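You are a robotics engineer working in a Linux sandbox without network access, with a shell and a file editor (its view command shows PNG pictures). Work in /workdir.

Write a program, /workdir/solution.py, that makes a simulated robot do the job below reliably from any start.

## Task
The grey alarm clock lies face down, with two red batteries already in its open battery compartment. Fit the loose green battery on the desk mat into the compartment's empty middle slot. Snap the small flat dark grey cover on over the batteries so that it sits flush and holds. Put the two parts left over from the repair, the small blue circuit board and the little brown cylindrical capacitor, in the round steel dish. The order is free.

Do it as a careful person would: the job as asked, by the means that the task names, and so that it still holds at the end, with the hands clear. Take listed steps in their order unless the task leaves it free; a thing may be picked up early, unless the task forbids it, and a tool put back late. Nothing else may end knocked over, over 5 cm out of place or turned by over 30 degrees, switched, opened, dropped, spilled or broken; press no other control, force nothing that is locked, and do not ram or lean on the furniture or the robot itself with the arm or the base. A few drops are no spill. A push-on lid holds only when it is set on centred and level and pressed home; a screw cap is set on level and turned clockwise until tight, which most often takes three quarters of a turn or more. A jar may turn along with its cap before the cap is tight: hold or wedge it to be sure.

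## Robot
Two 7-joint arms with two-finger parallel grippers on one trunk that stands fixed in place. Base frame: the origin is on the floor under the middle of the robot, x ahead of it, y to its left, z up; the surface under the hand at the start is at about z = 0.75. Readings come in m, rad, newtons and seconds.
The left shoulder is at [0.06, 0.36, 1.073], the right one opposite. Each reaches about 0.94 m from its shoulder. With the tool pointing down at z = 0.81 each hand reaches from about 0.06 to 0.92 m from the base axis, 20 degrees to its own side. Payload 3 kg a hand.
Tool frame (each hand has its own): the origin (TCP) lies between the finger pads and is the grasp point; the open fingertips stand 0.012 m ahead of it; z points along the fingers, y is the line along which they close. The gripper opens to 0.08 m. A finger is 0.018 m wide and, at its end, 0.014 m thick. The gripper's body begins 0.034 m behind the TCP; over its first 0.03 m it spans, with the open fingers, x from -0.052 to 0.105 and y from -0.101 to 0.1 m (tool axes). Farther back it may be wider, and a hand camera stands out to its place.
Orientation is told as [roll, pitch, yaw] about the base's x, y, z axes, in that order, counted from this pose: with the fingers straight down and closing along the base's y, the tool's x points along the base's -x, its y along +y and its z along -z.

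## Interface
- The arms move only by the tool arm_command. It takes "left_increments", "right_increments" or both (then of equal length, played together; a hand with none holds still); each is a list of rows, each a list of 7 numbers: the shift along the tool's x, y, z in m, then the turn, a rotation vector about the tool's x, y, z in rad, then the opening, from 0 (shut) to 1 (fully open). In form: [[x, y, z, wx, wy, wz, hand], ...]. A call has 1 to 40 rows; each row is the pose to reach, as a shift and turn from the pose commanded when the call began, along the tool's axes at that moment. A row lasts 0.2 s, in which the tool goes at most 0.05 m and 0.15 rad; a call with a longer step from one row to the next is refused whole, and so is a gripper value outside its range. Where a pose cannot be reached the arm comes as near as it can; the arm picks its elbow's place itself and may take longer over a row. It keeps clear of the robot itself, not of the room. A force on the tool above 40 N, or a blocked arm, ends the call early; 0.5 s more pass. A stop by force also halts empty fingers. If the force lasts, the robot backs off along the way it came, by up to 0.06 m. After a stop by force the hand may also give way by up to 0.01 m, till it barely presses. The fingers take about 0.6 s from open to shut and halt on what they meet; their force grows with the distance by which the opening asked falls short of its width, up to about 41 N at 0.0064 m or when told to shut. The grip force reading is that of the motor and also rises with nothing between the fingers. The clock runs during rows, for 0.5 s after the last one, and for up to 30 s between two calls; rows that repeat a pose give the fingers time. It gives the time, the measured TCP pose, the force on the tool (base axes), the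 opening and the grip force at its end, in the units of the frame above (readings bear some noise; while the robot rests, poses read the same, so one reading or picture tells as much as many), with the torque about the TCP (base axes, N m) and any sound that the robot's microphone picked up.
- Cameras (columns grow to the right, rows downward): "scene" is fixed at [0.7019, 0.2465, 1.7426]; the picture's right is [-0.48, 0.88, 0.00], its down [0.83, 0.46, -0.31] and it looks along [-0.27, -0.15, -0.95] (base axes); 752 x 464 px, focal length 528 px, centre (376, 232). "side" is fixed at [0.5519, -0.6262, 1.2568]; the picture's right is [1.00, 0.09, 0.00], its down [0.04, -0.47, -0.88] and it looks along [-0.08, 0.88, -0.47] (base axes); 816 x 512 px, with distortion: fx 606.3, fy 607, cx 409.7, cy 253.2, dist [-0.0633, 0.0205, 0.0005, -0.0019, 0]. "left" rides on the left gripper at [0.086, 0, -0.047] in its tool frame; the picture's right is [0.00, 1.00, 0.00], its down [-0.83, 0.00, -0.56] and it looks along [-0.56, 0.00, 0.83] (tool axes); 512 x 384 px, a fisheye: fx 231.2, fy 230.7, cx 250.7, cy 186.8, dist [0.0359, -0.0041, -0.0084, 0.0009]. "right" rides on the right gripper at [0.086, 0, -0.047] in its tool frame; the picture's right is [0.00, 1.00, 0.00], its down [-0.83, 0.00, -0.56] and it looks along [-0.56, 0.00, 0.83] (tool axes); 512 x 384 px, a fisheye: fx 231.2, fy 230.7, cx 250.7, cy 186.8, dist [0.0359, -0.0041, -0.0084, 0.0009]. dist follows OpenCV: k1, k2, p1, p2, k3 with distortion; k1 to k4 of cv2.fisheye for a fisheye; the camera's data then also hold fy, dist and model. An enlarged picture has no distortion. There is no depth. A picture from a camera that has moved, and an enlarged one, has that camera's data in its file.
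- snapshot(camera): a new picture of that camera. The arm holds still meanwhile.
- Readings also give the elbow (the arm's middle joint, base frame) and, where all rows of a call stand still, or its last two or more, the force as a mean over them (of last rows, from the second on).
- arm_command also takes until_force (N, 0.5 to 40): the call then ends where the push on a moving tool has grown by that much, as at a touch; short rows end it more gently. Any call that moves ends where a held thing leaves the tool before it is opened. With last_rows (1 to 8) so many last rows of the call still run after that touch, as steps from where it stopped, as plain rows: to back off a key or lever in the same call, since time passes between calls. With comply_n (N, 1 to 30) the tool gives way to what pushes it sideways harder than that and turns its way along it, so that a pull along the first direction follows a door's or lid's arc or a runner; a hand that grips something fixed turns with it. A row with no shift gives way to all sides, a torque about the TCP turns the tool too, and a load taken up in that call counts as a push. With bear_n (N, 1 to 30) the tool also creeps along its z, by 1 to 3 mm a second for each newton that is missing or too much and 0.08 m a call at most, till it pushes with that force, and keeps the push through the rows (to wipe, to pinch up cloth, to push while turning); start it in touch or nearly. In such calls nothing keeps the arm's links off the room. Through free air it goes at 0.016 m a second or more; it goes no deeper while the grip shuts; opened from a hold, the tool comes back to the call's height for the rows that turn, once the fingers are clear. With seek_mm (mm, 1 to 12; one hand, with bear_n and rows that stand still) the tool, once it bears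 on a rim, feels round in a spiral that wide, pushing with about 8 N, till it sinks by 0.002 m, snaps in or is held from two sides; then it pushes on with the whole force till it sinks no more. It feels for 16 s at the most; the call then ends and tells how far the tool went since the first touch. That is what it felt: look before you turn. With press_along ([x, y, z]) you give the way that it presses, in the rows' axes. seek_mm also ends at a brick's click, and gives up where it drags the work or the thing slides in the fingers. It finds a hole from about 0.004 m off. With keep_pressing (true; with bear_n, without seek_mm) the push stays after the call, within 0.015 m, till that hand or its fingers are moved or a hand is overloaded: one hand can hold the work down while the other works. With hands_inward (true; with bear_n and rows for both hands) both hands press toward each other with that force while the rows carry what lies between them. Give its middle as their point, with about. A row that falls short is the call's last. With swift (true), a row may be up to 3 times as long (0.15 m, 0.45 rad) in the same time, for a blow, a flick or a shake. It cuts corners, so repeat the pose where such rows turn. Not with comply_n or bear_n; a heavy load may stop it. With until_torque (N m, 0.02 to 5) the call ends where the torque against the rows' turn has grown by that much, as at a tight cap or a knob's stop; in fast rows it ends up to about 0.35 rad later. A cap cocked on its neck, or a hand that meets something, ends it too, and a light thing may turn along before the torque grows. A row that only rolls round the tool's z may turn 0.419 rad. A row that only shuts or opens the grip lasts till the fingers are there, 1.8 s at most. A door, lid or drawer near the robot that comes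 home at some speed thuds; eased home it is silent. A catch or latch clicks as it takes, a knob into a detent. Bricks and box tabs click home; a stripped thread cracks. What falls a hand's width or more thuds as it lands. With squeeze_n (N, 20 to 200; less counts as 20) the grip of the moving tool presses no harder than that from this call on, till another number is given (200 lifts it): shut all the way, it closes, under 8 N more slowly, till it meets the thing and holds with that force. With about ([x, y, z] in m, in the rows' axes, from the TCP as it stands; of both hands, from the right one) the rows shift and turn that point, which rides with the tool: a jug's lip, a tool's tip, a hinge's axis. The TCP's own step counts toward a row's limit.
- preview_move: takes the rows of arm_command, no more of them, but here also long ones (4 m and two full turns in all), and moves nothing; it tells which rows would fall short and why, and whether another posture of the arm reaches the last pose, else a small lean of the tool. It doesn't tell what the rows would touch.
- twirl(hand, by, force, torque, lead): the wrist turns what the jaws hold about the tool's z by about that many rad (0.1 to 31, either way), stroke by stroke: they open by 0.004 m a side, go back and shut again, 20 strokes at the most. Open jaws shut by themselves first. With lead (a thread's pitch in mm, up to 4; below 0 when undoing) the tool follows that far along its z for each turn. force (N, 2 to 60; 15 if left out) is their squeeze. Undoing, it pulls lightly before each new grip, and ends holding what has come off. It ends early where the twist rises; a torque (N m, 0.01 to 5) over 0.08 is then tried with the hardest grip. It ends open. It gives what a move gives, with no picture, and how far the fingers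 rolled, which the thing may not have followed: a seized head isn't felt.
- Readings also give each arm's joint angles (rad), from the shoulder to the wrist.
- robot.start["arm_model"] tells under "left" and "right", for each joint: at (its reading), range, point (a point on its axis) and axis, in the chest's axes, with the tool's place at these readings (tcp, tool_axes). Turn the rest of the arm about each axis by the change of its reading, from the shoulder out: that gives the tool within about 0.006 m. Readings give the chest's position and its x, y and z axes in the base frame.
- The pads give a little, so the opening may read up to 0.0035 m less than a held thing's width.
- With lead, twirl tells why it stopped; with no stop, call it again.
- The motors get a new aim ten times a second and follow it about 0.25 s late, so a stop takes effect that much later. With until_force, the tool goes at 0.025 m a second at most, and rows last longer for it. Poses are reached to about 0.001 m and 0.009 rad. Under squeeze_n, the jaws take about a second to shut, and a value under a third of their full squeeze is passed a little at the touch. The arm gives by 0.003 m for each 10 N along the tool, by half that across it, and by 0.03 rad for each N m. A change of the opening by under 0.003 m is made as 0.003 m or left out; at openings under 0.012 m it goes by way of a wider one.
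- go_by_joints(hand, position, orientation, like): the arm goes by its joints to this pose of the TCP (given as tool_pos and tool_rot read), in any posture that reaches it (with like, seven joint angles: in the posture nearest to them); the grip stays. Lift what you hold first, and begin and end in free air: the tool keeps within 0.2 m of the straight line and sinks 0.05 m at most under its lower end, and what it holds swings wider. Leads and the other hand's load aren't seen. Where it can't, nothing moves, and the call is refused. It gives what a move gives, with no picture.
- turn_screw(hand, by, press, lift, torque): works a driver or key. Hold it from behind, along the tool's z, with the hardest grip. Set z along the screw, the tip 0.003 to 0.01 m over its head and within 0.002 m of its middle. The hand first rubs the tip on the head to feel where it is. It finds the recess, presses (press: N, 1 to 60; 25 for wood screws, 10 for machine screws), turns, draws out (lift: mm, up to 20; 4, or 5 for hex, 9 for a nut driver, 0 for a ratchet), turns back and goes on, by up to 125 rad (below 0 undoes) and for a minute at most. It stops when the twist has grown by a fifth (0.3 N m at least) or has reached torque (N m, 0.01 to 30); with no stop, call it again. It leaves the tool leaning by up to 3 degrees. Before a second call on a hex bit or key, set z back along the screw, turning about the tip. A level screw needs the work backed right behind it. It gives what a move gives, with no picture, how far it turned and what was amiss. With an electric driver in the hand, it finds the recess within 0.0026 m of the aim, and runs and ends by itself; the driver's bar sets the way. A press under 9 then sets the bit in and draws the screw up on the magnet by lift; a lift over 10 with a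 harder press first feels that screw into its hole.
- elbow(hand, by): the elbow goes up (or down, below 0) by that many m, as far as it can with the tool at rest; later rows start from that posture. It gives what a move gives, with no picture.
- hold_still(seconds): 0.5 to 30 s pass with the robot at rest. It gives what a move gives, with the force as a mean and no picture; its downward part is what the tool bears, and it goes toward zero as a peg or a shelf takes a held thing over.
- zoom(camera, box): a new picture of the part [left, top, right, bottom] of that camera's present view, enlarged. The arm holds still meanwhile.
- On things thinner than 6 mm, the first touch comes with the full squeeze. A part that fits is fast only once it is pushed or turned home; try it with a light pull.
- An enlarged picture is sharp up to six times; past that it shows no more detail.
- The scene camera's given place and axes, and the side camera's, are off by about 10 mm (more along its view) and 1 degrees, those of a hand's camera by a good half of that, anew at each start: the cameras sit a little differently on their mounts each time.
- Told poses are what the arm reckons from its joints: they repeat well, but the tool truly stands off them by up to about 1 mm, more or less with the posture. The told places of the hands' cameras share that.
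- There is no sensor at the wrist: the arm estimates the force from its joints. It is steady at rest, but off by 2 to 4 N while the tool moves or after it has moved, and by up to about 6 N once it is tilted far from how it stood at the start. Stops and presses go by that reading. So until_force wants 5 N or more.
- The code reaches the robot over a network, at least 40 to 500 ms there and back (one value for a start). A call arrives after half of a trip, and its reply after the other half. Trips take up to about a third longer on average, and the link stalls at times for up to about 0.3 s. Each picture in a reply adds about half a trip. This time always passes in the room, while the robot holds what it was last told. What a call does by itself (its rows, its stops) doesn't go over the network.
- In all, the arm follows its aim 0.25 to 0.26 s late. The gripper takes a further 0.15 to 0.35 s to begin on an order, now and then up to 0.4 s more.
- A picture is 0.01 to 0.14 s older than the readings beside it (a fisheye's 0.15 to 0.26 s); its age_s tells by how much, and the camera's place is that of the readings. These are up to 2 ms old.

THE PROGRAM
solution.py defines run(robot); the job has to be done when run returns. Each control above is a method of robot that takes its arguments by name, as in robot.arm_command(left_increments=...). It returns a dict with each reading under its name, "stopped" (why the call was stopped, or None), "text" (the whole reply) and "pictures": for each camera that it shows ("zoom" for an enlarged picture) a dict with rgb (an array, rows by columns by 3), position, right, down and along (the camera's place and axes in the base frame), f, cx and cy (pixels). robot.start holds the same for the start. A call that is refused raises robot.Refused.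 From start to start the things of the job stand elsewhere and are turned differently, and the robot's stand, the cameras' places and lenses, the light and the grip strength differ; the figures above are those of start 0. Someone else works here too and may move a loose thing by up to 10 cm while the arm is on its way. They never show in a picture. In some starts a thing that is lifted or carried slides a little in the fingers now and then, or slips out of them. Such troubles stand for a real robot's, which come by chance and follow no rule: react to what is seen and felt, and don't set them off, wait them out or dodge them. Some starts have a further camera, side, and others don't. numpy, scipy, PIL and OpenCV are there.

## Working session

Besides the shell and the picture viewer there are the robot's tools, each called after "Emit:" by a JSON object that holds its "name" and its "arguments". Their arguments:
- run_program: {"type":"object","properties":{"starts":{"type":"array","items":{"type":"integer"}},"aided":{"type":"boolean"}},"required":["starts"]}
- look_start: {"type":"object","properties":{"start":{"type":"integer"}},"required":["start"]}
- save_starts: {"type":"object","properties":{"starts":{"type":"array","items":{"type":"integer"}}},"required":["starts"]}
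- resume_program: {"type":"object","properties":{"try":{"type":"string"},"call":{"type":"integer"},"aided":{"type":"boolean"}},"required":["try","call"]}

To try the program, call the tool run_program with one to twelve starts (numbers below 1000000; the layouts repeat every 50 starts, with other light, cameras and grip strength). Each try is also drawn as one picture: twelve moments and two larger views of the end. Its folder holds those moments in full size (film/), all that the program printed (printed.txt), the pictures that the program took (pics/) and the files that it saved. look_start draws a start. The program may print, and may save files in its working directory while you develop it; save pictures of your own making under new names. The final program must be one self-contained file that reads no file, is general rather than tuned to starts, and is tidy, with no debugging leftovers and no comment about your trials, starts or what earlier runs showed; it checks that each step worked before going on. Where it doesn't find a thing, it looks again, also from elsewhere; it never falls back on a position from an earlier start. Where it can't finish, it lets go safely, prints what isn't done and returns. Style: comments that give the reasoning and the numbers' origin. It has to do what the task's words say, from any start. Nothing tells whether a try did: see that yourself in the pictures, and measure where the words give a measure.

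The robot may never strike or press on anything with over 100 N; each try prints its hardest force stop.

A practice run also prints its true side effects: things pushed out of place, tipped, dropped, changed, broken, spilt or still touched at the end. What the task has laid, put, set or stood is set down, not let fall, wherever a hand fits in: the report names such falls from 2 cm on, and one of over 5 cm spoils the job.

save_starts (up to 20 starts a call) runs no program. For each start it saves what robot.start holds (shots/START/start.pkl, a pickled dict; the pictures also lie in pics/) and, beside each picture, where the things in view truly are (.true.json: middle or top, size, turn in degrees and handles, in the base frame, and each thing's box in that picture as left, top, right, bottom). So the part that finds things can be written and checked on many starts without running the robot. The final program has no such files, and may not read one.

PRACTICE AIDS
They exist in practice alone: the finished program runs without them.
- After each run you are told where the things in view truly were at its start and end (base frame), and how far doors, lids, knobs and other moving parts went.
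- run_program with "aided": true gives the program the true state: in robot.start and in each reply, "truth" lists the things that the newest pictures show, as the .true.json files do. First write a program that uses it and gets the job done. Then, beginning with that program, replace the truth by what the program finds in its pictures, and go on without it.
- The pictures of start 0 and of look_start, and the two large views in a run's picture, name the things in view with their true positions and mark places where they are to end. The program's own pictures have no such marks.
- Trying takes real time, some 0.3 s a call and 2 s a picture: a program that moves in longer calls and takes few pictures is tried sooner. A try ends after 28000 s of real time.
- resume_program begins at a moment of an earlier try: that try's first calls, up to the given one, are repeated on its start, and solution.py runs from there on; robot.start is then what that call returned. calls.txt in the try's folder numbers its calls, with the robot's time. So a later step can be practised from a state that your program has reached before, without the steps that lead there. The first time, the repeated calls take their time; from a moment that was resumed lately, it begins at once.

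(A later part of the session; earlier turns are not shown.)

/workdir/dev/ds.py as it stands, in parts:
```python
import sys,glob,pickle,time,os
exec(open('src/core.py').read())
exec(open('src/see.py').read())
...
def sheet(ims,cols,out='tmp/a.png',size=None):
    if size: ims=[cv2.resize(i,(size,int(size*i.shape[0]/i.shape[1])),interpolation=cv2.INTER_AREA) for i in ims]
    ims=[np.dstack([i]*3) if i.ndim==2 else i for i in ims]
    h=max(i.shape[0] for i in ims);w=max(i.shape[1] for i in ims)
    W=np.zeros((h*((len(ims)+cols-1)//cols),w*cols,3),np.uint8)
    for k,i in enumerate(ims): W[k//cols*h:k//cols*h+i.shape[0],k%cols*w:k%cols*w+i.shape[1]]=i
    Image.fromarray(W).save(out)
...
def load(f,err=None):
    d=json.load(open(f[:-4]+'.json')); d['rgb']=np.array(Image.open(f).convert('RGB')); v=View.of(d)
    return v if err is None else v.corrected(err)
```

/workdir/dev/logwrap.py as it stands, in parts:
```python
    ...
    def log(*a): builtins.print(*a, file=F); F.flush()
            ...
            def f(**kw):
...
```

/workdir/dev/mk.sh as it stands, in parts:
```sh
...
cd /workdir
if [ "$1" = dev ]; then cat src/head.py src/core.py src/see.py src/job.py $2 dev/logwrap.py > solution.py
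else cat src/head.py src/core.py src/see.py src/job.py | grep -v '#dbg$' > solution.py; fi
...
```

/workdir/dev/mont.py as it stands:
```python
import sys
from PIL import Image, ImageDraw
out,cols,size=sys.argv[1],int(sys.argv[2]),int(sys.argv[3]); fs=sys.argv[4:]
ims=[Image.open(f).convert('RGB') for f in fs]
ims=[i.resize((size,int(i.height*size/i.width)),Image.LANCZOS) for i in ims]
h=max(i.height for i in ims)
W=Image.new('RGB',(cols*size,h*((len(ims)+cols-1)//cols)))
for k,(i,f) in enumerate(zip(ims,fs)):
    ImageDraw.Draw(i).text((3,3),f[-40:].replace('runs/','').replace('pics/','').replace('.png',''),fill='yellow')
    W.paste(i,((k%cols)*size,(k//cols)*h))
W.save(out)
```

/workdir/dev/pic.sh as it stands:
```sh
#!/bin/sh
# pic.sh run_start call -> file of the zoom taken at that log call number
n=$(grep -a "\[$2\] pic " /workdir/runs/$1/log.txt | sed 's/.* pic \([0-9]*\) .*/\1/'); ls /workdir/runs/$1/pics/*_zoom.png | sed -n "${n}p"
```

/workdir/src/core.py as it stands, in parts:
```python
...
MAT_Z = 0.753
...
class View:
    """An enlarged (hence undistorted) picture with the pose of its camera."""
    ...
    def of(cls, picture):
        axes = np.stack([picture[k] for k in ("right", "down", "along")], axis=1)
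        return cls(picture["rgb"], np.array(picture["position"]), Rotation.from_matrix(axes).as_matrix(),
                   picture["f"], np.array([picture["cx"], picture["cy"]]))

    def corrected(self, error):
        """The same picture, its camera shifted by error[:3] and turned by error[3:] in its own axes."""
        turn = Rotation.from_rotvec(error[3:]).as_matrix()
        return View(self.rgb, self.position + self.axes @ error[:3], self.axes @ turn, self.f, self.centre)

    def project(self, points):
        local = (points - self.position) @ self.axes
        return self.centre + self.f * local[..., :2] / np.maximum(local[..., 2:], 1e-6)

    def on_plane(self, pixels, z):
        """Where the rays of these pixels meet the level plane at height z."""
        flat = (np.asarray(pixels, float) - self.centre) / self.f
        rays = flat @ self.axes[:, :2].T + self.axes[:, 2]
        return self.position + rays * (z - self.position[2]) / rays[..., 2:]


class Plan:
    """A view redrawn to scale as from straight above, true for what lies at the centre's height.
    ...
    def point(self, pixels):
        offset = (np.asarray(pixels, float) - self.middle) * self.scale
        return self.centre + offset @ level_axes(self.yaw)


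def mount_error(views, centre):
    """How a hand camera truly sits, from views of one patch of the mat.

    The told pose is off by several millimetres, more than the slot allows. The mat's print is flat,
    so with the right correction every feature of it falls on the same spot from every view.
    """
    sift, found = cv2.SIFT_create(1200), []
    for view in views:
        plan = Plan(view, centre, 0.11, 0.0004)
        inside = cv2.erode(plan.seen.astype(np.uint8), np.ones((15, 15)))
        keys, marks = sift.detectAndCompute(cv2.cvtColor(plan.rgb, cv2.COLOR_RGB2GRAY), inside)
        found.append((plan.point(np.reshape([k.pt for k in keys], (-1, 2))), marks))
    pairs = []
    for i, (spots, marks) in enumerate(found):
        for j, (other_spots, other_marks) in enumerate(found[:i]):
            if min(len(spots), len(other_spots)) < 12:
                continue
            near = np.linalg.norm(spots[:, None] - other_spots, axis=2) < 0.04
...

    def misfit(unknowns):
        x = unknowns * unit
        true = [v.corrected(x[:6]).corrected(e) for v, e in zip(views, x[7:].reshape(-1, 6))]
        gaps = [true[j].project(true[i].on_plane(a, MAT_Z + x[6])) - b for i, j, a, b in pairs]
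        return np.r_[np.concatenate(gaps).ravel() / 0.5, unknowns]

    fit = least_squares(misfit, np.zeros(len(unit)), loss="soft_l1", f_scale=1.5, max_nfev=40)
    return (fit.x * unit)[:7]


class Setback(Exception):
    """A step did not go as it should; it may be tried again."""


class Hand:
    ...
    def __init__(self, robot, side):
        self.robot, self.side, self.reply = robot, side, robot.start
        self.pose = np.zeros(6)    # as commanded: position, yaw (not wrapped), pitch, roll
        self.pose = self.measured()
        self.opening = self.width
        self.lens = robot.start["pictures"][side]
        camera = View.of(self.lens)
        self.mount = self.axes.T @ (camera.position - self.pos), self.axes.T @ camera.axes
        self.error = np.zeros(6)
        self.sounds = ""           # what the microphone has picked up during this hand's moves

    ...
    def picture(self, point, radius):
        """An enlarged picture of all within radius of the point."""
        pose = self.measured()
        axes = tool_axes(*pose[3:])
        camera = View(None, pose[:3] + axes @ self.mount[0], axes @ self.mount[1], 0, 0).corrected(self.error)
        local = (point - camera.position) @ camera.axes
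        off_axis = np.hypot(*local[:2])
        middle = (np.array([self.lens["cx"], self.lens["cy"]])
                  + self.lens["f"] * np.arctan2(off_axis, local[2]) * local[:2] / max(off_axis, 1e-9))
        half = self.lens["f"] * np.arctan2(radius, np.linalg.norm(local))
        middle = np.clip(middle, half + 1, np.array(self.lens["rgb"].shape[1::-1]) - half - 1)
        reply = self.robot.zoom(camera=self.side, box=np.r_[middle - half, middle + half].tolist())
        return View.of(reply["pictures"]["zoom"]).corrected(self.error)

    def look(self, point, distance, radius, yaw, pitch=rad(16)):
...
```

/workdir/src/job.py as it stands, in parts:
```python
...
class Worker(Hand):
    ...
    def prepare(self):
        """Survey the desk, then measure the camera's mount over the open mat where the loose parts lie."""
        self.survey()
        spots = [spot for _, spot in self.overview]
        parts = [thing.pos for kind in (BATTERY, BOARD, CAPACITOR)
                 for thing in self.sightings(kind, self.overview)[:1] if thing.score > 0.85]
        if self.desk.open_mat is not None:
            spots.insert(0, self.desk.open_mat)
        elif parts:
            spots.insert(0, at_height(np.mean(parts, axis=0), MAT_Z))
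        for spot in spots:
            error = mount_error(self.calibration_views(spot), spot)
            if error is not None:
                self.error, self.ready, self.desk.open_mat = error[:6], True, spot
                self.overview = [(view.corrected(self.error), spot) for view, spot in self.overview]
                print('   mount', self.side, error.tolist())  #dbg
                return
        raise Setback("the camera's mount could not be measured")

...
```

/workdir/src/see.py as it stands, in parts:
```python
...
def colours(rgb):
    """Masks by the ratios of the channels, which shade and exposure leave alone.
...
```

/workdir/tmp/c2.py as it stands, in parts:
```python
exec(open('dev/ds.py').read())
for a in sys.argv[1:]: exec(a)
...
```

View /workdir/tmp/a.png

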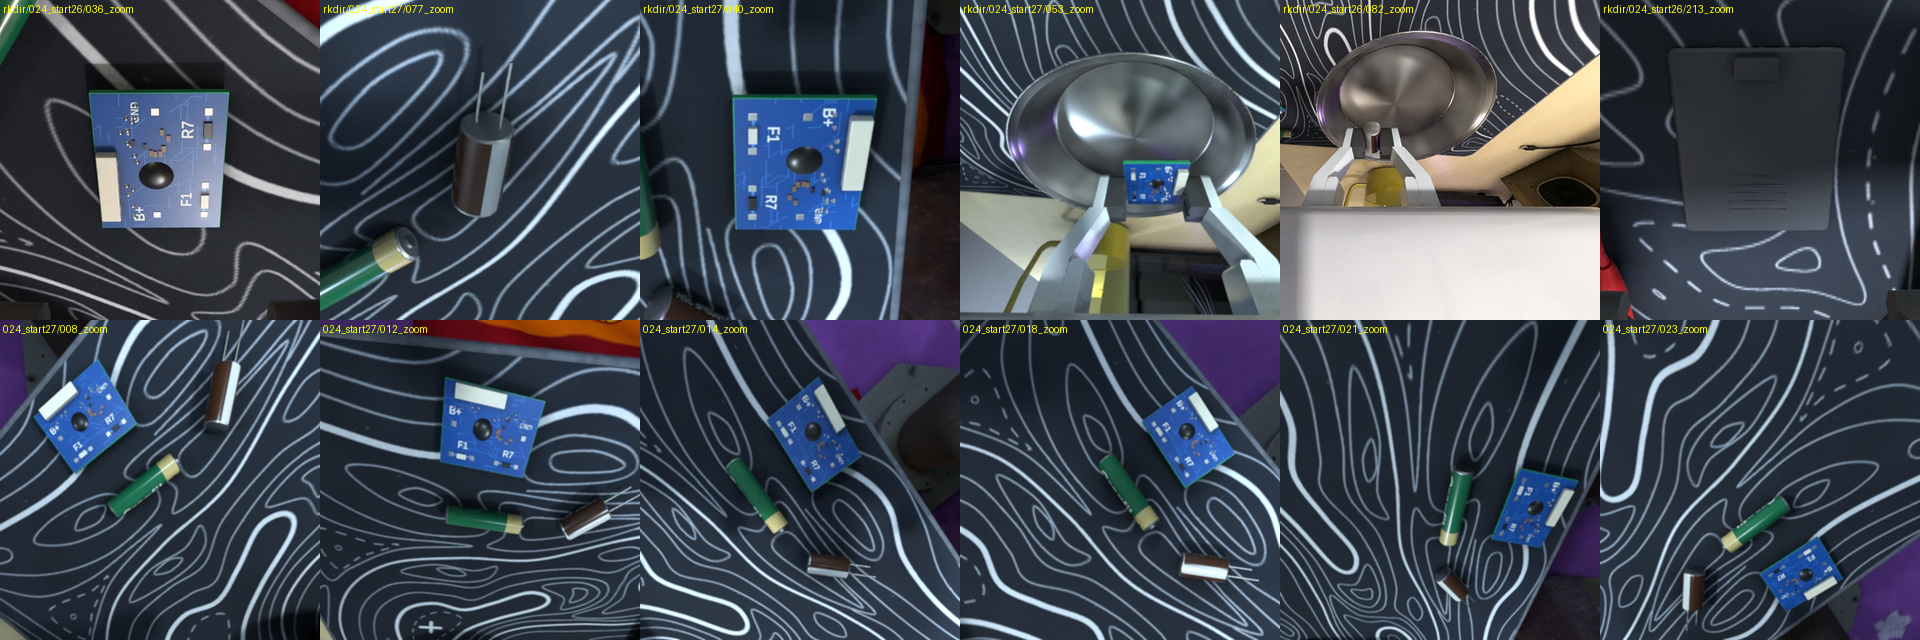

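```bash
cd /workdir; cat > tmp/k1.py <<'E'
exec(open('dev/ds.py').read())
import re
src=open('src/core.py').read()
a=src.index('def mount_error'); b=src.index('class Setback')
m=src[a:b].replace("    return (fit.x * unit)[:7]","    r=fit.fun[:-len(unit)]*0.5\n    return (fit.x * unit)[:7], len(pairs), sum(len(p[2]) for p in pairs), np.sqrt(np.mean(r**2)), np.median(np.abs(r))")
exec(m); old=mount_error
exec(m.replace("inside = cv2.erode(plan.seen.astype(np.uint8), np.ones((15, 15)))","inside = cv2.erode((plan.seen & (cv2.blur(colours(plan.rgb)['grey'].astype(np.float32),(9,9))>0.5)).astype(np.uint8), np.ones((21, 21)))")); new=mount_error
from multiprocessing import Pool
cv2.setNumThreads(1)
def job(d):
    L=open(d+'/log.txt').read(); fs=sorted(glob.glob(d+'/pics/*_zoom.png')); ks=[int(k) for k in re.findall(r'pic (\d+) picture<look<calibration_views',L)]; out=[]
    for i in range(0,len(ks),6):
        V=[load(fs[k-1]) for k in ks[i:i+6]]; c=V[3].on_plane(V[3].centre,MAT_Z)
        for f in(old,new):
            r=f(V,c); out.append(f'{d[5:]} {i} '+('None' if r is None else f'{np.round(r[0]*1000,1)} pairs {r[1]} n {r[2]} rms {r[3]:.2f} med {r[4]:.2f}'))
    return '\n'.join(out)
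with Pool(2) as P: print('\n'.join(P.map(job,sorted(glob.glob('runs/024_*')))))
E
python3 tmp/k1.py; p=dev/pic.sh; grep -a 'pic ' runs/024_start9/log.txt | sed -n '18,24p' | cut -c1-120;  python3 dev/mont.py tmp/a.png 4 480 $($p 024_start0 138) $($p 024_start0 165) $(ls runs/024_start9/pics/*_zoom.png | sed -n '27,28p')
```

```text
024_start0 0 [ 2.7 -8.4  0.  -2.7 -1.2 -0.1  0.7] pairs 15 n 571 rms 0.22 med 0.10
024_start0 0 [ 2.8 -8.5  0.  -3.  -1.7  0.3  0.6] pairs 15 n 558 rms 0.21 med 0.10
024_start0 6 [-2.5 -1.2  5.3 -2.8 -2.3  3.5  0.2] pairs 15 n 644 rms 0.20 med 0.10
024_start0 6 [-2.5 -1.2  5.3 -2.7 -2.1  3.1  0.2] pairs 15 n 630 rms 0.19 med 0.10
024_start10 0 [ 1.   3.3 12.2 -6.5  4.6  2.1  1.4] pairs 12 n 275 rms 1.45 med 0.16
024_start10 0 [ 0.9  3.3 11.8 -7.1  6.5 -0.4  1.4] pairs 12 n 244 rms 1.63 med 0.16
024_start10 6 [-0.8 -3.8 -8.2 -4.3 -5.1  2.5  0.2] pairs 15 n 621 rms 0.22 med 0.12
024_start10 6 [-0.7 -3.7 -8.2 -3.9 -5.3  3.   0.3] pairs 15 n 581 rms 0.23 med 0.11
024_start18 0 [-2.5  0.5 -0.6  3.   8.4 -7.   1.8] pairs 15 n 649 rms 2.79 med 0.17
024_start18 0 [-2.6  0.6 -0.6  3.3  9.1 -7.9  1.9] pairs 15 n 619 rms 3.22 med 0.17
024_start18 6 [-4.2 -0.8 -0.5 -5.6  3.8  3.1 -0.7] pairs 15 n 625 rms 0.25 med 0.12
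024_start18 6 [-4.1 -0.8 -0.6 -5.9  4.   1.7 -0.7] pairs 15 n 593 rms 0.25 med 0.12
024_start26 0 [ 2.2  5.   6.5  8.1 -9.   7.5  1.3] pairs 15 n 677 rms 0.25 med 0.10
024_start26 0 [ 2.2  5.   6.7  8.4 -9.4  8.1  1.3] pairs 15 n 664 rms 0.25 med 0.10
024_start26 6 [ 0.   3.6 -2.   2.9  1.   7.4  0.6] pairs 15 n 613 rms 0.22 med 0.10
024_start26 6 [ 0.1  3.5 -1.9  2.6  0.2  8.3  0.5] pairs 15 n 656 rms 0.20 med 0.09
024_start27 0 [ -7.   -5.2  10.4  -6.2 -23.5   3.1   4.3] pairs 15 n 560 rms 1.41 med 0.43
024_start27 0 None
024_start27 6 [ 2.4 -2.2  1.9 -5.3 -8.4  4.5 -0. ] pairs 15 n 689 rms 0.22 med 0.11
024_start27 6 [ 2.4 -2.1  1.9 -5.3 -8.6  4.8  0.1] pairs 15 n 601 rms 0.21 med 0.10
024_start9 0 [ 1.  -0.6 -9.4  3.9 -8.   4.7  1.7] pairs 15 n 673 rms 0.29 med 0.15
024_start9 0 [ 1.  -0.7 -9.4  3.7 -7.5  3.5  1.6] pairs 15 n 688 rms 0.30 med 0.15
024_start9 6 [  6.2   1.4  -5.4   3.7 -10.    0.5   0.4] pairs 15 n 630 rms 0.28 med 0.15
024_start9 6 [  6.2   1.3  -5.4   3.5 -10.    0.7   0.4] pairs 15 n 623 rms 0.27 med 0.15
      [49] pic 18 picture<look<close_look<locate<put_in_dish<attempt [ 0.609 -0.161  1.004]
      [51] pic 19 picture<look<close_look<locate<put_in_dish<attempt [ 0.533 -0.147  0.942]
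      [53] pic 20 picture<look<close_look<locate<put_in_dish<attempt [ 0.484 -0.141  0.943]
      [54] pic 21 picture<obstacles<pick<put_in_dish<attempt [ 0.485 -0.141  0.943]
      [58] pic 22 picture<glance<pick<put_in_dish<attempt [ 0.431 -0.076  0.864]
      [66] pic 23 picture<glance<put_in_dish<attempt [ 0.62  -0.073  0.864]
      [72] pic 24 picture<look<close_look<locate<put_in_dish<attempt [ 0.628 -0.158  0.944]
```

View /workdir/tmp/a.png

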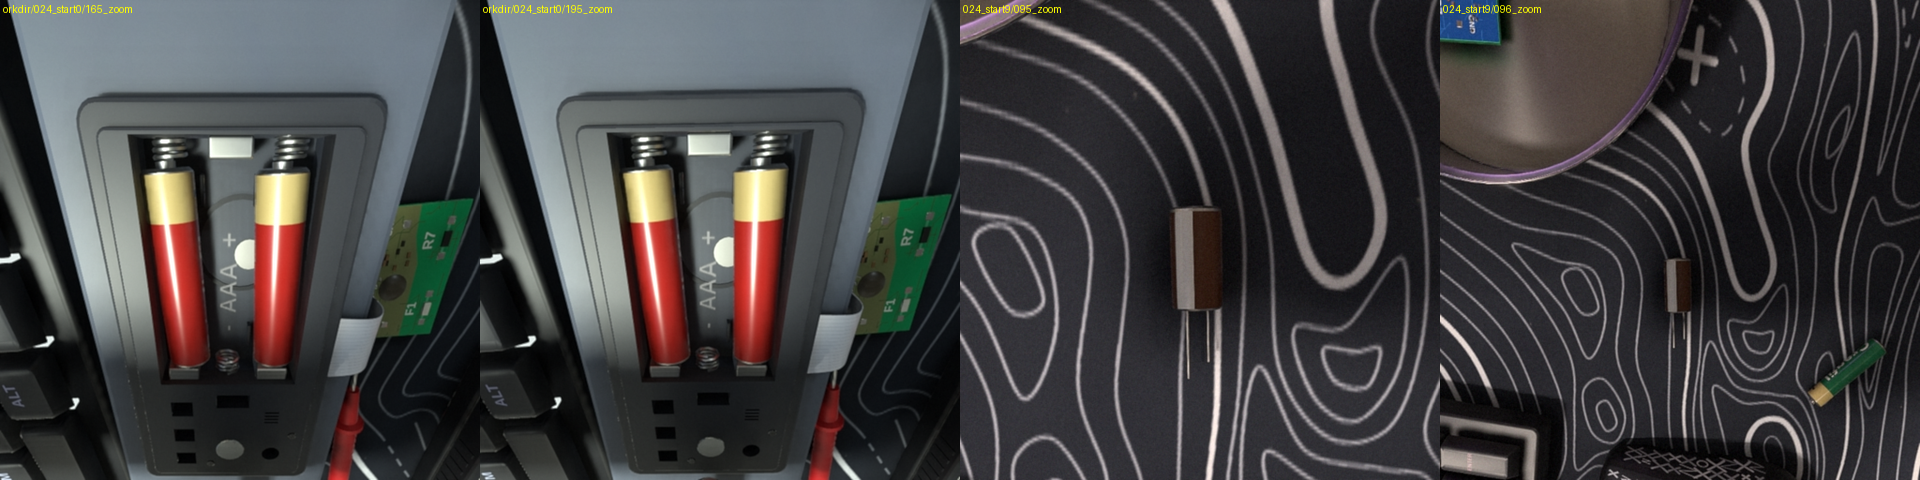

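```bash
cd /workdir; cat > tmp/k2.py <<'E'
exec(open('dev/ds.py').read())
import re
src=open('src/core.py').read()
a=src.index('def mount_error'); b=src.index('class Setback')
m=src[a:b].replace("    return (fit.x * unit)[:7]","""    r=fit.fun[:-len(unit)].reshape(-1,2)*0.5; k=0; o=[]
    for i,j,a,b in pairs: o.append('%d%d:%d/%.1f'%(i,j,len(a),np.sqrt(np.mean(r[k:k+len(a)]**2)))); k+=len(a)
    print(' '.join(o)); print(np.round(fit.x[7:].reshape(-1,6),1).tolist())""")
exec(m)
for s in (10,18,27):
    d=f'runs/024_start{s}'; L=open(d+'/log.txt').read(); fs=sorted(glob.glob(d+'/pics/*_zoom.png')); ks=[int(k) for k in re.findall(r'pic (\d+) picture<look<calibration_views',L)]
    V=[load(fs[k-1]) for k in ks[:6]]; c=V[3].on_plane(V[3].centre,MAT_Z); print(s); mount_error(V,c)
    if s==27: print('\n'.join(l[:150] for l in L.split('\n') if 'calibration' in l and 'right' in l))
def cast(rgb):
    im=rgb.astype(np.float32); bg=cv2.medianBlur(rgb,15).astype(np.float32)
    line=(im.mean(2)>1.8*bg.mean(2)+10)&(im.max(2)<245)&(bg.max(2)<100)
    d=np.median(im[line]/im[line][:,1:2],0); m=np.median((bg[line]+3)/(bg[line][:,1:2]+3),0)
    return '%.2f %.2f|%.2f %.2f'%(d[0],d[2],m[0],m[2])
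for d in sorted(glob.glob('runs/02[34]_*')):
    L=open(d+'/log.txt').read(); fs=sorted(glob.glob(d+'/pics/*_zoom.png'))
    ks=[int(k) for k in re.findall(r'pic (\d+) picture<look<survey<prepare',L)]; kc=[int(k) for k in re.findall(r'pic (\d+) picture<look<calibration_views',L)]
    print(d[5:],'R',[cast(load(fs[k-1]).rgb) for k in (ks[0],kc[0],kc[3])],'L',[cast(load(fs[k-1]).rgb) for k in (ks[-1],kc[-1])])
E
python3 tmp/k2.py
```

```text
10
10:35/0.3 21:14/0.4 30:22/0.3 31:15/0.6 32:18/1.3 40:22/0.2 41:27/0.4 43:19/5.2 50:33/0.3 51:28/0.5 53:14/0.6 54:28/0.3
[[-0.1, -0.3, 0.1, 0.0, -0.4, 0.9], [-0.1, 0.5, 0.1, -0.3, -0.0, -0.8], [0.1, -0.2, 1.3, 0.9, 0.5, -0.5], [0.3, -0.0, -0.0, -0.7, -0.4, 1.5], [0.1, -0.2, -0.6, 0.0, 0.6, -0.4], [-0.3, 0.2, -0.5, 0.0, -0.1, -0.2]]
18
10:54/0.2 20:38/0.4 21:41/0.3 30:41/0.2 31:41/0.2 32:37/0.4 40:45/0.2 41:56/0.2 42:31/0.4 43:40/0.3 50:49/0.4 51:45/0.3 52:32/12.5 53:41/0.4 54:58/0.3
[[1.1, 0.7, 0.2, 0.1, -1.6, 0.4], [-0.8, 0.1, -0.2, -0.5, -0.4, -0.7], [1.0, -0.3, -0.3, -2.0, -0.2, -3.5], [0.1, -1.2, -0.4, 0.8, 0.6, -0.5], [0.2, -1.2, 0.5, -0.7, -0.2, 0.8], [-3.3, 4.1, 0.2, 9.4, 8.5, 3.5]]
27
10:45/0.6 20:45/0.6 21:30/0.9 30:57/0.9 31:25/1.1 32:36/0.6 40:31/0.7 41:40/2.1 42:34/0.6 43:35/1.1 50:50/1.2 51:21/4.0 52:37/0.6 53:38/0.9 54:36/2.7
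[[-6.7, 6.0, 2.0, 0.2, 40.9, 11.9], [5.6, -13.7, -2.0, -37.1, 2.0, -4.3], [-0.1, 6.7, 1.3, -0.2, -5.3, 2.6], [2.8, -13.7, 0.1, -15.2, -0.7, 5.7], [-3.0, 2.5, 0.1, 5.3, 0.7, -7.5], [0.1, -2.3, -1.8, 16.2, -3.2, -2.7]]
      [6] mv look<calibration_views<prepare<attempt right [0.4946, -0.1559, 0.8333] [  0.2  15.8 -40.2] w 0.0801 gf 0.0 F [0.4, 0.1, 1.7] 
      [8] mv rise<look<calibration_views<prepare<attempt right [0.4945, -0.1557, 0.864] [  0.2  15.8 -40.2] w 0.0801 gf 0.0 F [1.2, 0.5, 0.7] 
      [9] mv look<calibration_views<prepare<attempt right [0.4356, -0.1092, 0.8739] [  0.  -11.9   4.5] w 0.0801 gf 0.0 F [0.4, -1.0, 0.9] 
      [11] mv look<calibration_views<prepare<attempt right [0.4463, -0.038, 0.8319] [ 0.2 16.2 49.3] w 0.0801 gf 0.0 F [0.6, 0.0, -0.1] 
      [13] mv rise<look<calibration_views<prepare<attempt right [0.4463, -0.0385, 0.8652] [ 0.2 16.1 49.3] w 0.0801 gf 0.0 F [0.5, 0.2, 0.1] 
      [14] mv look<calibration_views<prepare<attempt right [0.496, -0.0225, 0.9304] [-0.2 29.9 49.5] w 0.0801 gf 0.0 F [-0.1, 0.2, -0.8] 
      [16] mv look<calibration_views<prepare<attempt right [0.4206, -0.0972, 0.8739] [ -0.1 -11.8  94.8] w 0.0801 gf 0.0 F [0.7, 0.1, 0.5] 
      [18] mv look<calibration_views<prepare<attempt right [0.3697, -0.0862, 0.833] [ -0.2  15.7 139.4] w 0.0801 gf 0.0 F [0.7, -0.6, 0.2] 
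023_start0 R ['0.97 1.08|0.92 1.19', '0.95 1.10|0.91 1.20', '0.96 1.10|0.91 1.20'] L ['0.95 1.04|0.90 1.12', '0.93 1.06|0.88 1.14']
023_start2 R ['1.01 1.03|0.98 1.11', '1.01 1.04|1.00 1.11', '1.01 1.04|1.00 1.12'] L ['0.99 1.04|0.96 1.12', '1.00 1.04|0.97 1.12']
023_start34 R ['0.95 1.08|0.89 1.18', '0.94 1.09|0.90 1.18', '0.94 1.10|0.89 1.19'] L ['0.96 1.07|0.92 1.16', '0.96 1.08|0.93 1.16']
023_start49 R ['0.98 1.05|0.95 1.14', '0.98 1.06|0.94 1.15', '0.98 1.06|0.95 1.14'] L ['0.96 1.06|0.91 1.16', '0.96 1.07|0.92 1.15']
023_start9 R ['1.04 1.01|1.03 1.08', '1.04 1.02|1.03 1.08', '1.04 1.02|1.03 1.09'] L ['0.98 1.04|0.94 1.13', '0.98 1.05|0.94 1.13']
024_start0 R ['0.97 1.08|0.92 1.19', '0.96 1.09|0.92 1.19', '0.96 1.10|0.92 1.20'] L ['0.95 1.04|0.90 1.12', '0.92 1.07|0.87 1.15']
024_start10 R ['0.97 1.09|0.93 1.20', '0.96 1.11|0.92 1.20', '0.96 1.11|0.92 1.21'] L ['0.99 1.09|0.95 1.21', '0.98 1.11|0.94 1.22']
024_start18 R ['0.97 1.07|0.92 1.18', '0.95 1.09|0.91 1.19', '0.95 1.10|0.90 1.20'] L ['0.95 1.09|0.90 1.22', '0.98 1.07|0.94 1.17']
024_start26 R ['1.00 1.04|0.97 1.12', '1.00 1.04|0.97 1.12', '1.00 1.04|0.97 1.12'] L ['0.94 1.09|0.88 1.20', '0.94 1.09|0.88 1.19']
024_start27 R ['0.88 1.13|0.81 1.23', '0.87 1.14|0.81 1.24', '0.86 1.15|0.80 1.25'] L ['0.94 1.06|0.88 1.16', '0.92 1.09|0.87 1.18']
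024_start9 R ['1.04 1.01|1.03 1.08', '1.04 1.02|1.03 1.09', '1.04 1.02|1.03 1.09'] L ['0.98 1.05|0.94 1.13', '0.98 1.05|0.94 1.13']
```

```bash
cd /workdir; python3 - <<'E'
c=open('src/core.py').read()
a=c.index('def mount_error'); b=c.index('class Setback')
c=c[:a]+'''def white_balance(rgb):
    """Gains that take out a camera's colour cast, from the white lines on the dark mat."""
    ground = cv2.medianBlur(rgb, 15)
    lines = (rgb.mean(axis=2) > 1.8 * ground.mean(axis=2) + 10) & (rgb.max(axis=2) < 245) & (ground.max(axis=2) < 100)
    if lines.sum() < 500:
        return np.ones(3)
    return np.array([0.97, 1.0, 1.06]) / np.median(rgb[lines] / np.maximum(rgb[lines][:, 1:2], 1), axis=0)


def mat_matches(views, centre):
    """For each two views that share enough of the mat's print: their numbers, and its pixels in both."""
    sift, found = cv2.SIFT_create(1200), []
    for view in views:
        plan = Plan(view, centre, 0.11, 0.0004)
        # Coloured parts are left out: they stand above the mat, and the board is flat enough to pass for it.
        grey = cv2.blur(colours(plan.rgb)["grey"].astype(np.float32), (9, 9)) > 0.5
        inside = cv2.erode((plan.seen & grey).astype(np.uint8), np.ones((21, 21)))
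        keys, marks = sift.detectAndCompute(cv2.cvtColor(plan.rgb, cv2.COLOR_RGB2GRAY), inside)
        found.append((plan.point(np.reshape([k.pt for k in keys], (-1, 2))), marks))
    for (i, (spots, marks)), (j, (other_spots, other_marks)) in combinations(enumerate(found), 2):
        if min(len(spots), len(other_spots)) < 12:
            continue
        near = np.linalg.norm(spots[:, None] - other_spots, axis=2) < 0.04
        best = cv2.BFMatcher().knnMatch(marks, other_marks, 2, near.astype(np.uint8))
        good = [m[0] for m in best if len(m) == 2 and m[0].distance < 0.7 * m[1].distance]
        if len(good) < 12:
            continue
        a, b = spots[[m.queryIdx for m in good]], other_spots[[m.trainIdx for m in good]]
        flat = np.flatnonzero(cv2.findHomography(a[:, :2], b[:, :2], cv2.RANSAC, 0.0004)[1])
        if len(flat) >= 12:
            flat = flat[::1 + len(flat) // 60]
            yield i, j, views[i].project(a[flat]), views[j].project(b[flat])


def mount_error(views, centre):
    """How a hand camera truly sits, from views of one patch of the mat; None if they do not agree.

    The told pose is off by several millimetres, more than the slot allows. The mat's print is flat,
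    so with the right correction every feature of it falls on the same spot from every view.
    """
    pairs = list(mat_matches(views, centre))
    if len(pairs) < 2 * len(views) - 3:
        return None
    # Unknowns, each in units of its expected size: the mount (6 mm, 0.6 degrees), the mat's height
    # (2 mm), and for each view what the arm's own reckoning is off by (0.3 mm, 1 mrad).
    unit = np.r_[[0.006] * 3, [0.01] * 3, 0.002, ([3e-4] * 3 + [1e-3] * 3) * len(views)]

    def gaps(unknowns):
        x = np.pad(unknowns, (0, len(unit) - len(unknowns))) * unit
        true = [v.corrected(x[:6]).corrected(e) for v, e in zip(views, x[7:].reshape(-1, 6))]
        return np.concatenate([true[j].project(true[i].on_plane(a, MAT_Z + x[6])) - b for i, j, a, b in pairs]).ravel()

    def misfit(unknowns, damping):
        pixels = gaps(unknowns)    # features are good to half a pixel; damping disarms wrong matches
        return np.r_[pixels / 0.5 / (1 + pixels ** 2) ** damping, unknowns]

    rough = least_squares(misfit, np.zeros(7), args=(0.25,)).x
    fine = least_squares(misfit, np.pad(rough, (0, len(unit) - 7)), args=(0.5,), max_nfev=40).x
    print('   fit', len(pairs), np.round(np.percentile(np.abs(gaps(fine)), [50, 75, 90]), 2), np.round((rough * unit[:7]) * 1000, 1), np.round((fine * unit)[:7] * 1000, 1), np.abs(fine[7:]).max().round(1))  #dbg
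    return (fine * unit)[:6] if np.percentile(np.abs(gaps(fine)), 75) < 0.6 else None


'''+c[b:]
c=c.replace('''        self.error = np.zeros(6)
''','''        self.error, self.gains = np.zeros(6), None    # the camera's true mount and its white balance
''')
c=c.replace('''        return View.of(reply["pictures"]["zoom"]).corrected(self.error)
''','''        view = View.of(reply["pictures"]["zoom"]).corrected(self.error)
        if self.gains is None:
            self.gains = white_balance(view.rgb)
        view.rgb = np.clip(np.rint(view.rgb * self.gains), 0, 255).astype(np.uint8)
        return view
''')
open('src/core.py','w').write(c)
j=open('src/job.py').read()
j=j.replace("error[:6], True, spot","error, True, spot")
open('src/job.py','w').write(j)
E
cat >> dev/ds.py <<'E'
import re
def runpics(d, recal=True):
    """[(call, where, side, view)] of a logged run, white balanced and with the mount corrected"""
    L=open(d+'/log.txt').read(); fs=sorted(glob.glob(d+'/pics/*_zoom.png')); out=[]; side=None; gains={}
    for l in L.split('\n'):
        m=re.match(r'\s*\[(\d+)\] mv \S* (left|right) ',l)
        if m: side=m[2]
        m=re.match(r'\s*\[(\d+)\] pic (\d+) (\S+)',l)
        if m:
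            v=load(fs[int(m[2])-1]); g=gains.setdefault(side,white_balance(v.rgb)) if side not in gains else gains[side]
            v.rgb=np.clip(np.rint(v.rgb*g),0,255).astype(np.uint8); out.append([int(m[1]),m[3],side,v])
    cf='tmp/cal2_'+d.split('/')[-1]+'.pkl'
    if os.path.exists(cf): E=pickle.load(open(cf,'rb'))
    else:
        E={}
        for s in gains:
            V=[v for _,w,sd,v in out if sd==s and 'calibration' in w][-6:]
            E[s]=mount_error(V,V[3].on_plane(V[3].centre,MAT_Z))
        pickle.dump(E,open(cf,'wb'))
    return [(n,w,s,v.corrected(E[s])) for n,w,s,v in out]
E
python3 - <<'E'
import os; os.chdir('/workdir')
exec(open('dev/ds.py').read())
for d in sorted(glob.glob('runs/02[34]_*')):
    print(d); P=runpics(d)
P=runpics('runs/024_start9'); ims=[v.rgb for n,w,s,v in P if n>93 and 'close_look' in w][:3]+[v.rgb for n,w,s,v in P if n>93 and 'leads' in w][:1]
sheet(ims,4,size=480)
E
```

```text
runs/023_start0
   fit 15 [0.1  0.21 0.4 ] [ 2.8 -9.  -0.4 -4.8 -1.  -5.2  0.8] [ 2.6 -8.2 -1.2 -2.5 -0.4 -0.9  1.1] 1.0
   fit 15 [0.09 0.18 0.33] [-1.8 -0.8  5.2 -1.3 -6.9  3.9  0.1] [-2.6 -1.3  5.2 -3.7 -2.9  5.3 -0.1] 1.4
runs/023_start2
   fit 15 [0.13 0.25 0.42] [  2.8  -2.4  -5.2 -11.3  -1.3 -16.9   0.2] [ 2.3 -1.8 -3.9 -7.2 -2.7 -8.   0.8] 1.2
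   fit 15 [0.14 0.26 0.47] [  1.9  -1.5   5.7 -15.6   3.1  -0.3   0.1] [  2.3  -1.7   4.8 -18.9  -0.2   2.5   0.3] 1.3
runs/023_start34
   fit 15 [0.11 0.21 0.36] [  1.2   3.6   4.4  -2.6  -2.1 -13.8   1. ] [ 0.6  3.   4.1 -7.3 -1.9 -3.3  0.9] 2.1
   fit 15 [0.09 0.19 0.35] [-3.  -1.7  0.2 -8.6  4.8 -5.9 -0.6] [-2.9 -1.8  0.5 -9.3  2.6  0.7 -0.4] 1.4
runs/023_start49
   fit 15 [0.11 0.22 0.39] [ -1.4   3.8 -12.6  -4.8   2.5   2.7   1. ] [ -1.    4.3 -13.4  -4.3  -0.2   5.5   1.2] 1.2
   fit 15 [0.17 0.33 0.53] [-2.2  4.2 -5.8 21.6 -6.  -2.5  0.5] [-2.9  3.1 -5.8 16.1 -3.3  1.4  0.2] 0.9
runs/023_start9
   fit 15 [0.15 0.27 0.44] [ 0.7 -1.1 -8.4  3.4 -5.   0.7  1. ] [ 1.2 -0.5 -9.2  3.6 -9.5  7.4  1.5] 0.9
   fit 15 [0.16 0.31 0.5 ] [ 6.2  1.3 -6.   3.  -8.4 -3.8  0.6] [  6.3   1.4  -5.6   3.9 -10.1   0.3   0.6] 1.5
runs/024_start0
   fit 15 [0.1  0.18 0.31] [ 2.8 -9.1  0.5 -5.9 -3.9  8.4 -0.1] [ 2.7 -8.4  0.1 -2.4 -1.2 -0.   0.5] 1.7
   fit 15 [0.1  0.21 0.38] [-1.6 -1.2  5.2 -2.7 -6.8 -1.6 -0.1] [-2.5 -1.1  5.4 -2.5 -2.2  3.9  0.2] 1.5
runs/024_start10
   fit 13 [0.14 0.28 0.58] [ 0.8  3.3 11.4 -8.3  5.4  3.9  1.4] [ 0.9  3.5 11.7 -6.4  6.7 -0.6  1.4] 1.1
   fit 15 [0.1  0.2  0.37] [  1.1  -4.4  -8.5  -6.9 -16.6   8.3  -0. ] [-0.7 -3.8 -8.2 -4.1 -5.5  2.9  0.2] 1.6
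runs/024_start18
   fit 15 [0.14 0.32 3.22] [ -2.6   0.4   0.9   5.8  11.  -11.6   1.5] [-2.6  0.3 -0.2  2.9  9.6 -8.4  1.6] 1.2
   fit 15 [0.12 0.26 0.45] [ -4.7  -0.8  -1.5  -6.9  12.2 -17.4  -0.9] [-4.1 -0.8 -0.7 -5.9  3.5  3.9 -0.8] 2.4
runs/024_start26
   fit 15 [0.1  0.21 0.38] [  2.4   5.2   6.7   9.8 -10.2   9.6   1.1] [ 2.3  5.   6.7  8.8 -9.6  8.4  1.3] 1.0
   fit 15 [0.08 0.16 0.29] [ 0.5  3.6 -0.6  4.9 -2.8 10.1  0.5] [ 0.2  3.5 -1.7  2.5 -0.2  8.   0.4] 1.0
runs/024_start27
   fit 15 [0.14 0.28 0.51] [-7.2 -4.4 10.3  4.2 -7.6  0.8  1.5] [-7.2 -4.2 10.   4.7 -7.3 -1.5  1.7] 1.6
   fit 15 [0.1  0.22 0.37] [ 2.  -2.5  1.8 -7.5 -6.6  4.5  0. ] [ 2.4 -2.1  1.9 -5.  -8.6  5.   0.1] 1.3
runs/024_start9
   fit 15 [0.14 0.27 0.44] [ 1.  -0.6 -9.1  5.  -7.8  1.9  1.4] [ 1.  -0.7 -9.3  3.5 -8.1  4.2  1.6] 0.9
   fit 15 [0.15 0.28 0.45] [ 6.   1.7 -5.1  5.5 -8.  -2.8  0.6] [ 6.2  1.5 -5.4  4.2 -9.6  0.1  0.5] 1.7
```

View /workdir/tmp/a.png

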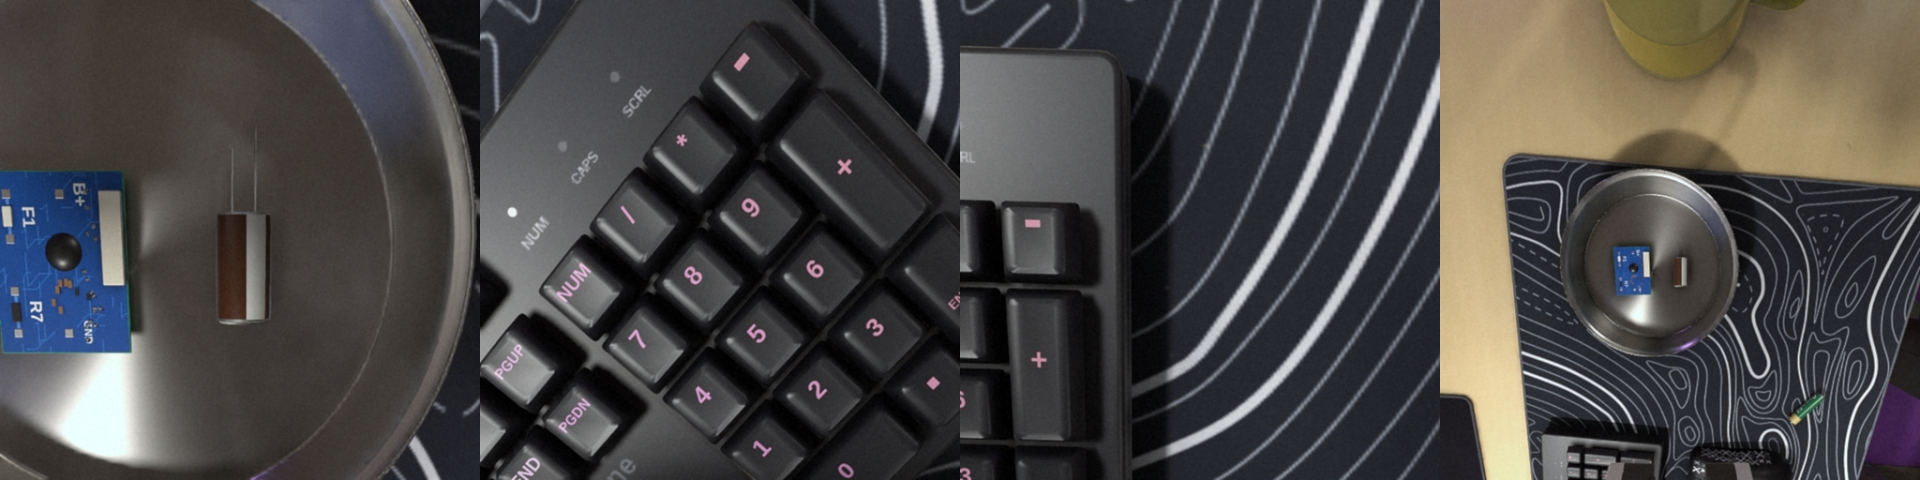

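```bash
cd /workdir; ls; ls dev src; wc -l src/*.py; cat dev/mk.sh; cat src/head.py
```

```text
dev
pics
runs
shots
solution.py
src
start0
tmp
dev:
base.py
cal1.py
collect.py
ds.py
e1.py
e10.py
e11.py
e12.py
e13.py
e14.py
e15.py
e2.py
e3.py
e4.py
e5.py
e6.py
e7.py
e8.py
e9.py
ev.py
geo.py
lg.sh
logwrap.py
map.py
mk.sh
mont.py
pic.sh
summ.py

src:
core.py
head.py
job.py
see.py
  299 src/core.py
    0 src/head.py
  465 src/job.py
  241 src/see.py
 1005 total
#!/bin/sh
# mk.sh [dev] [extra file]
cd /workdir
if [ "$1" = dev ]; then cat src/head.py src/core.py src/see.py src/job.py $2 dev/logwrap.py > solution.py
else cat src/head.py src/core.py src/see.py src/job.py | grep -v '#dbg$' > solution.py; fi
python3 -c "import solution" && rm -rf __pycache__
```

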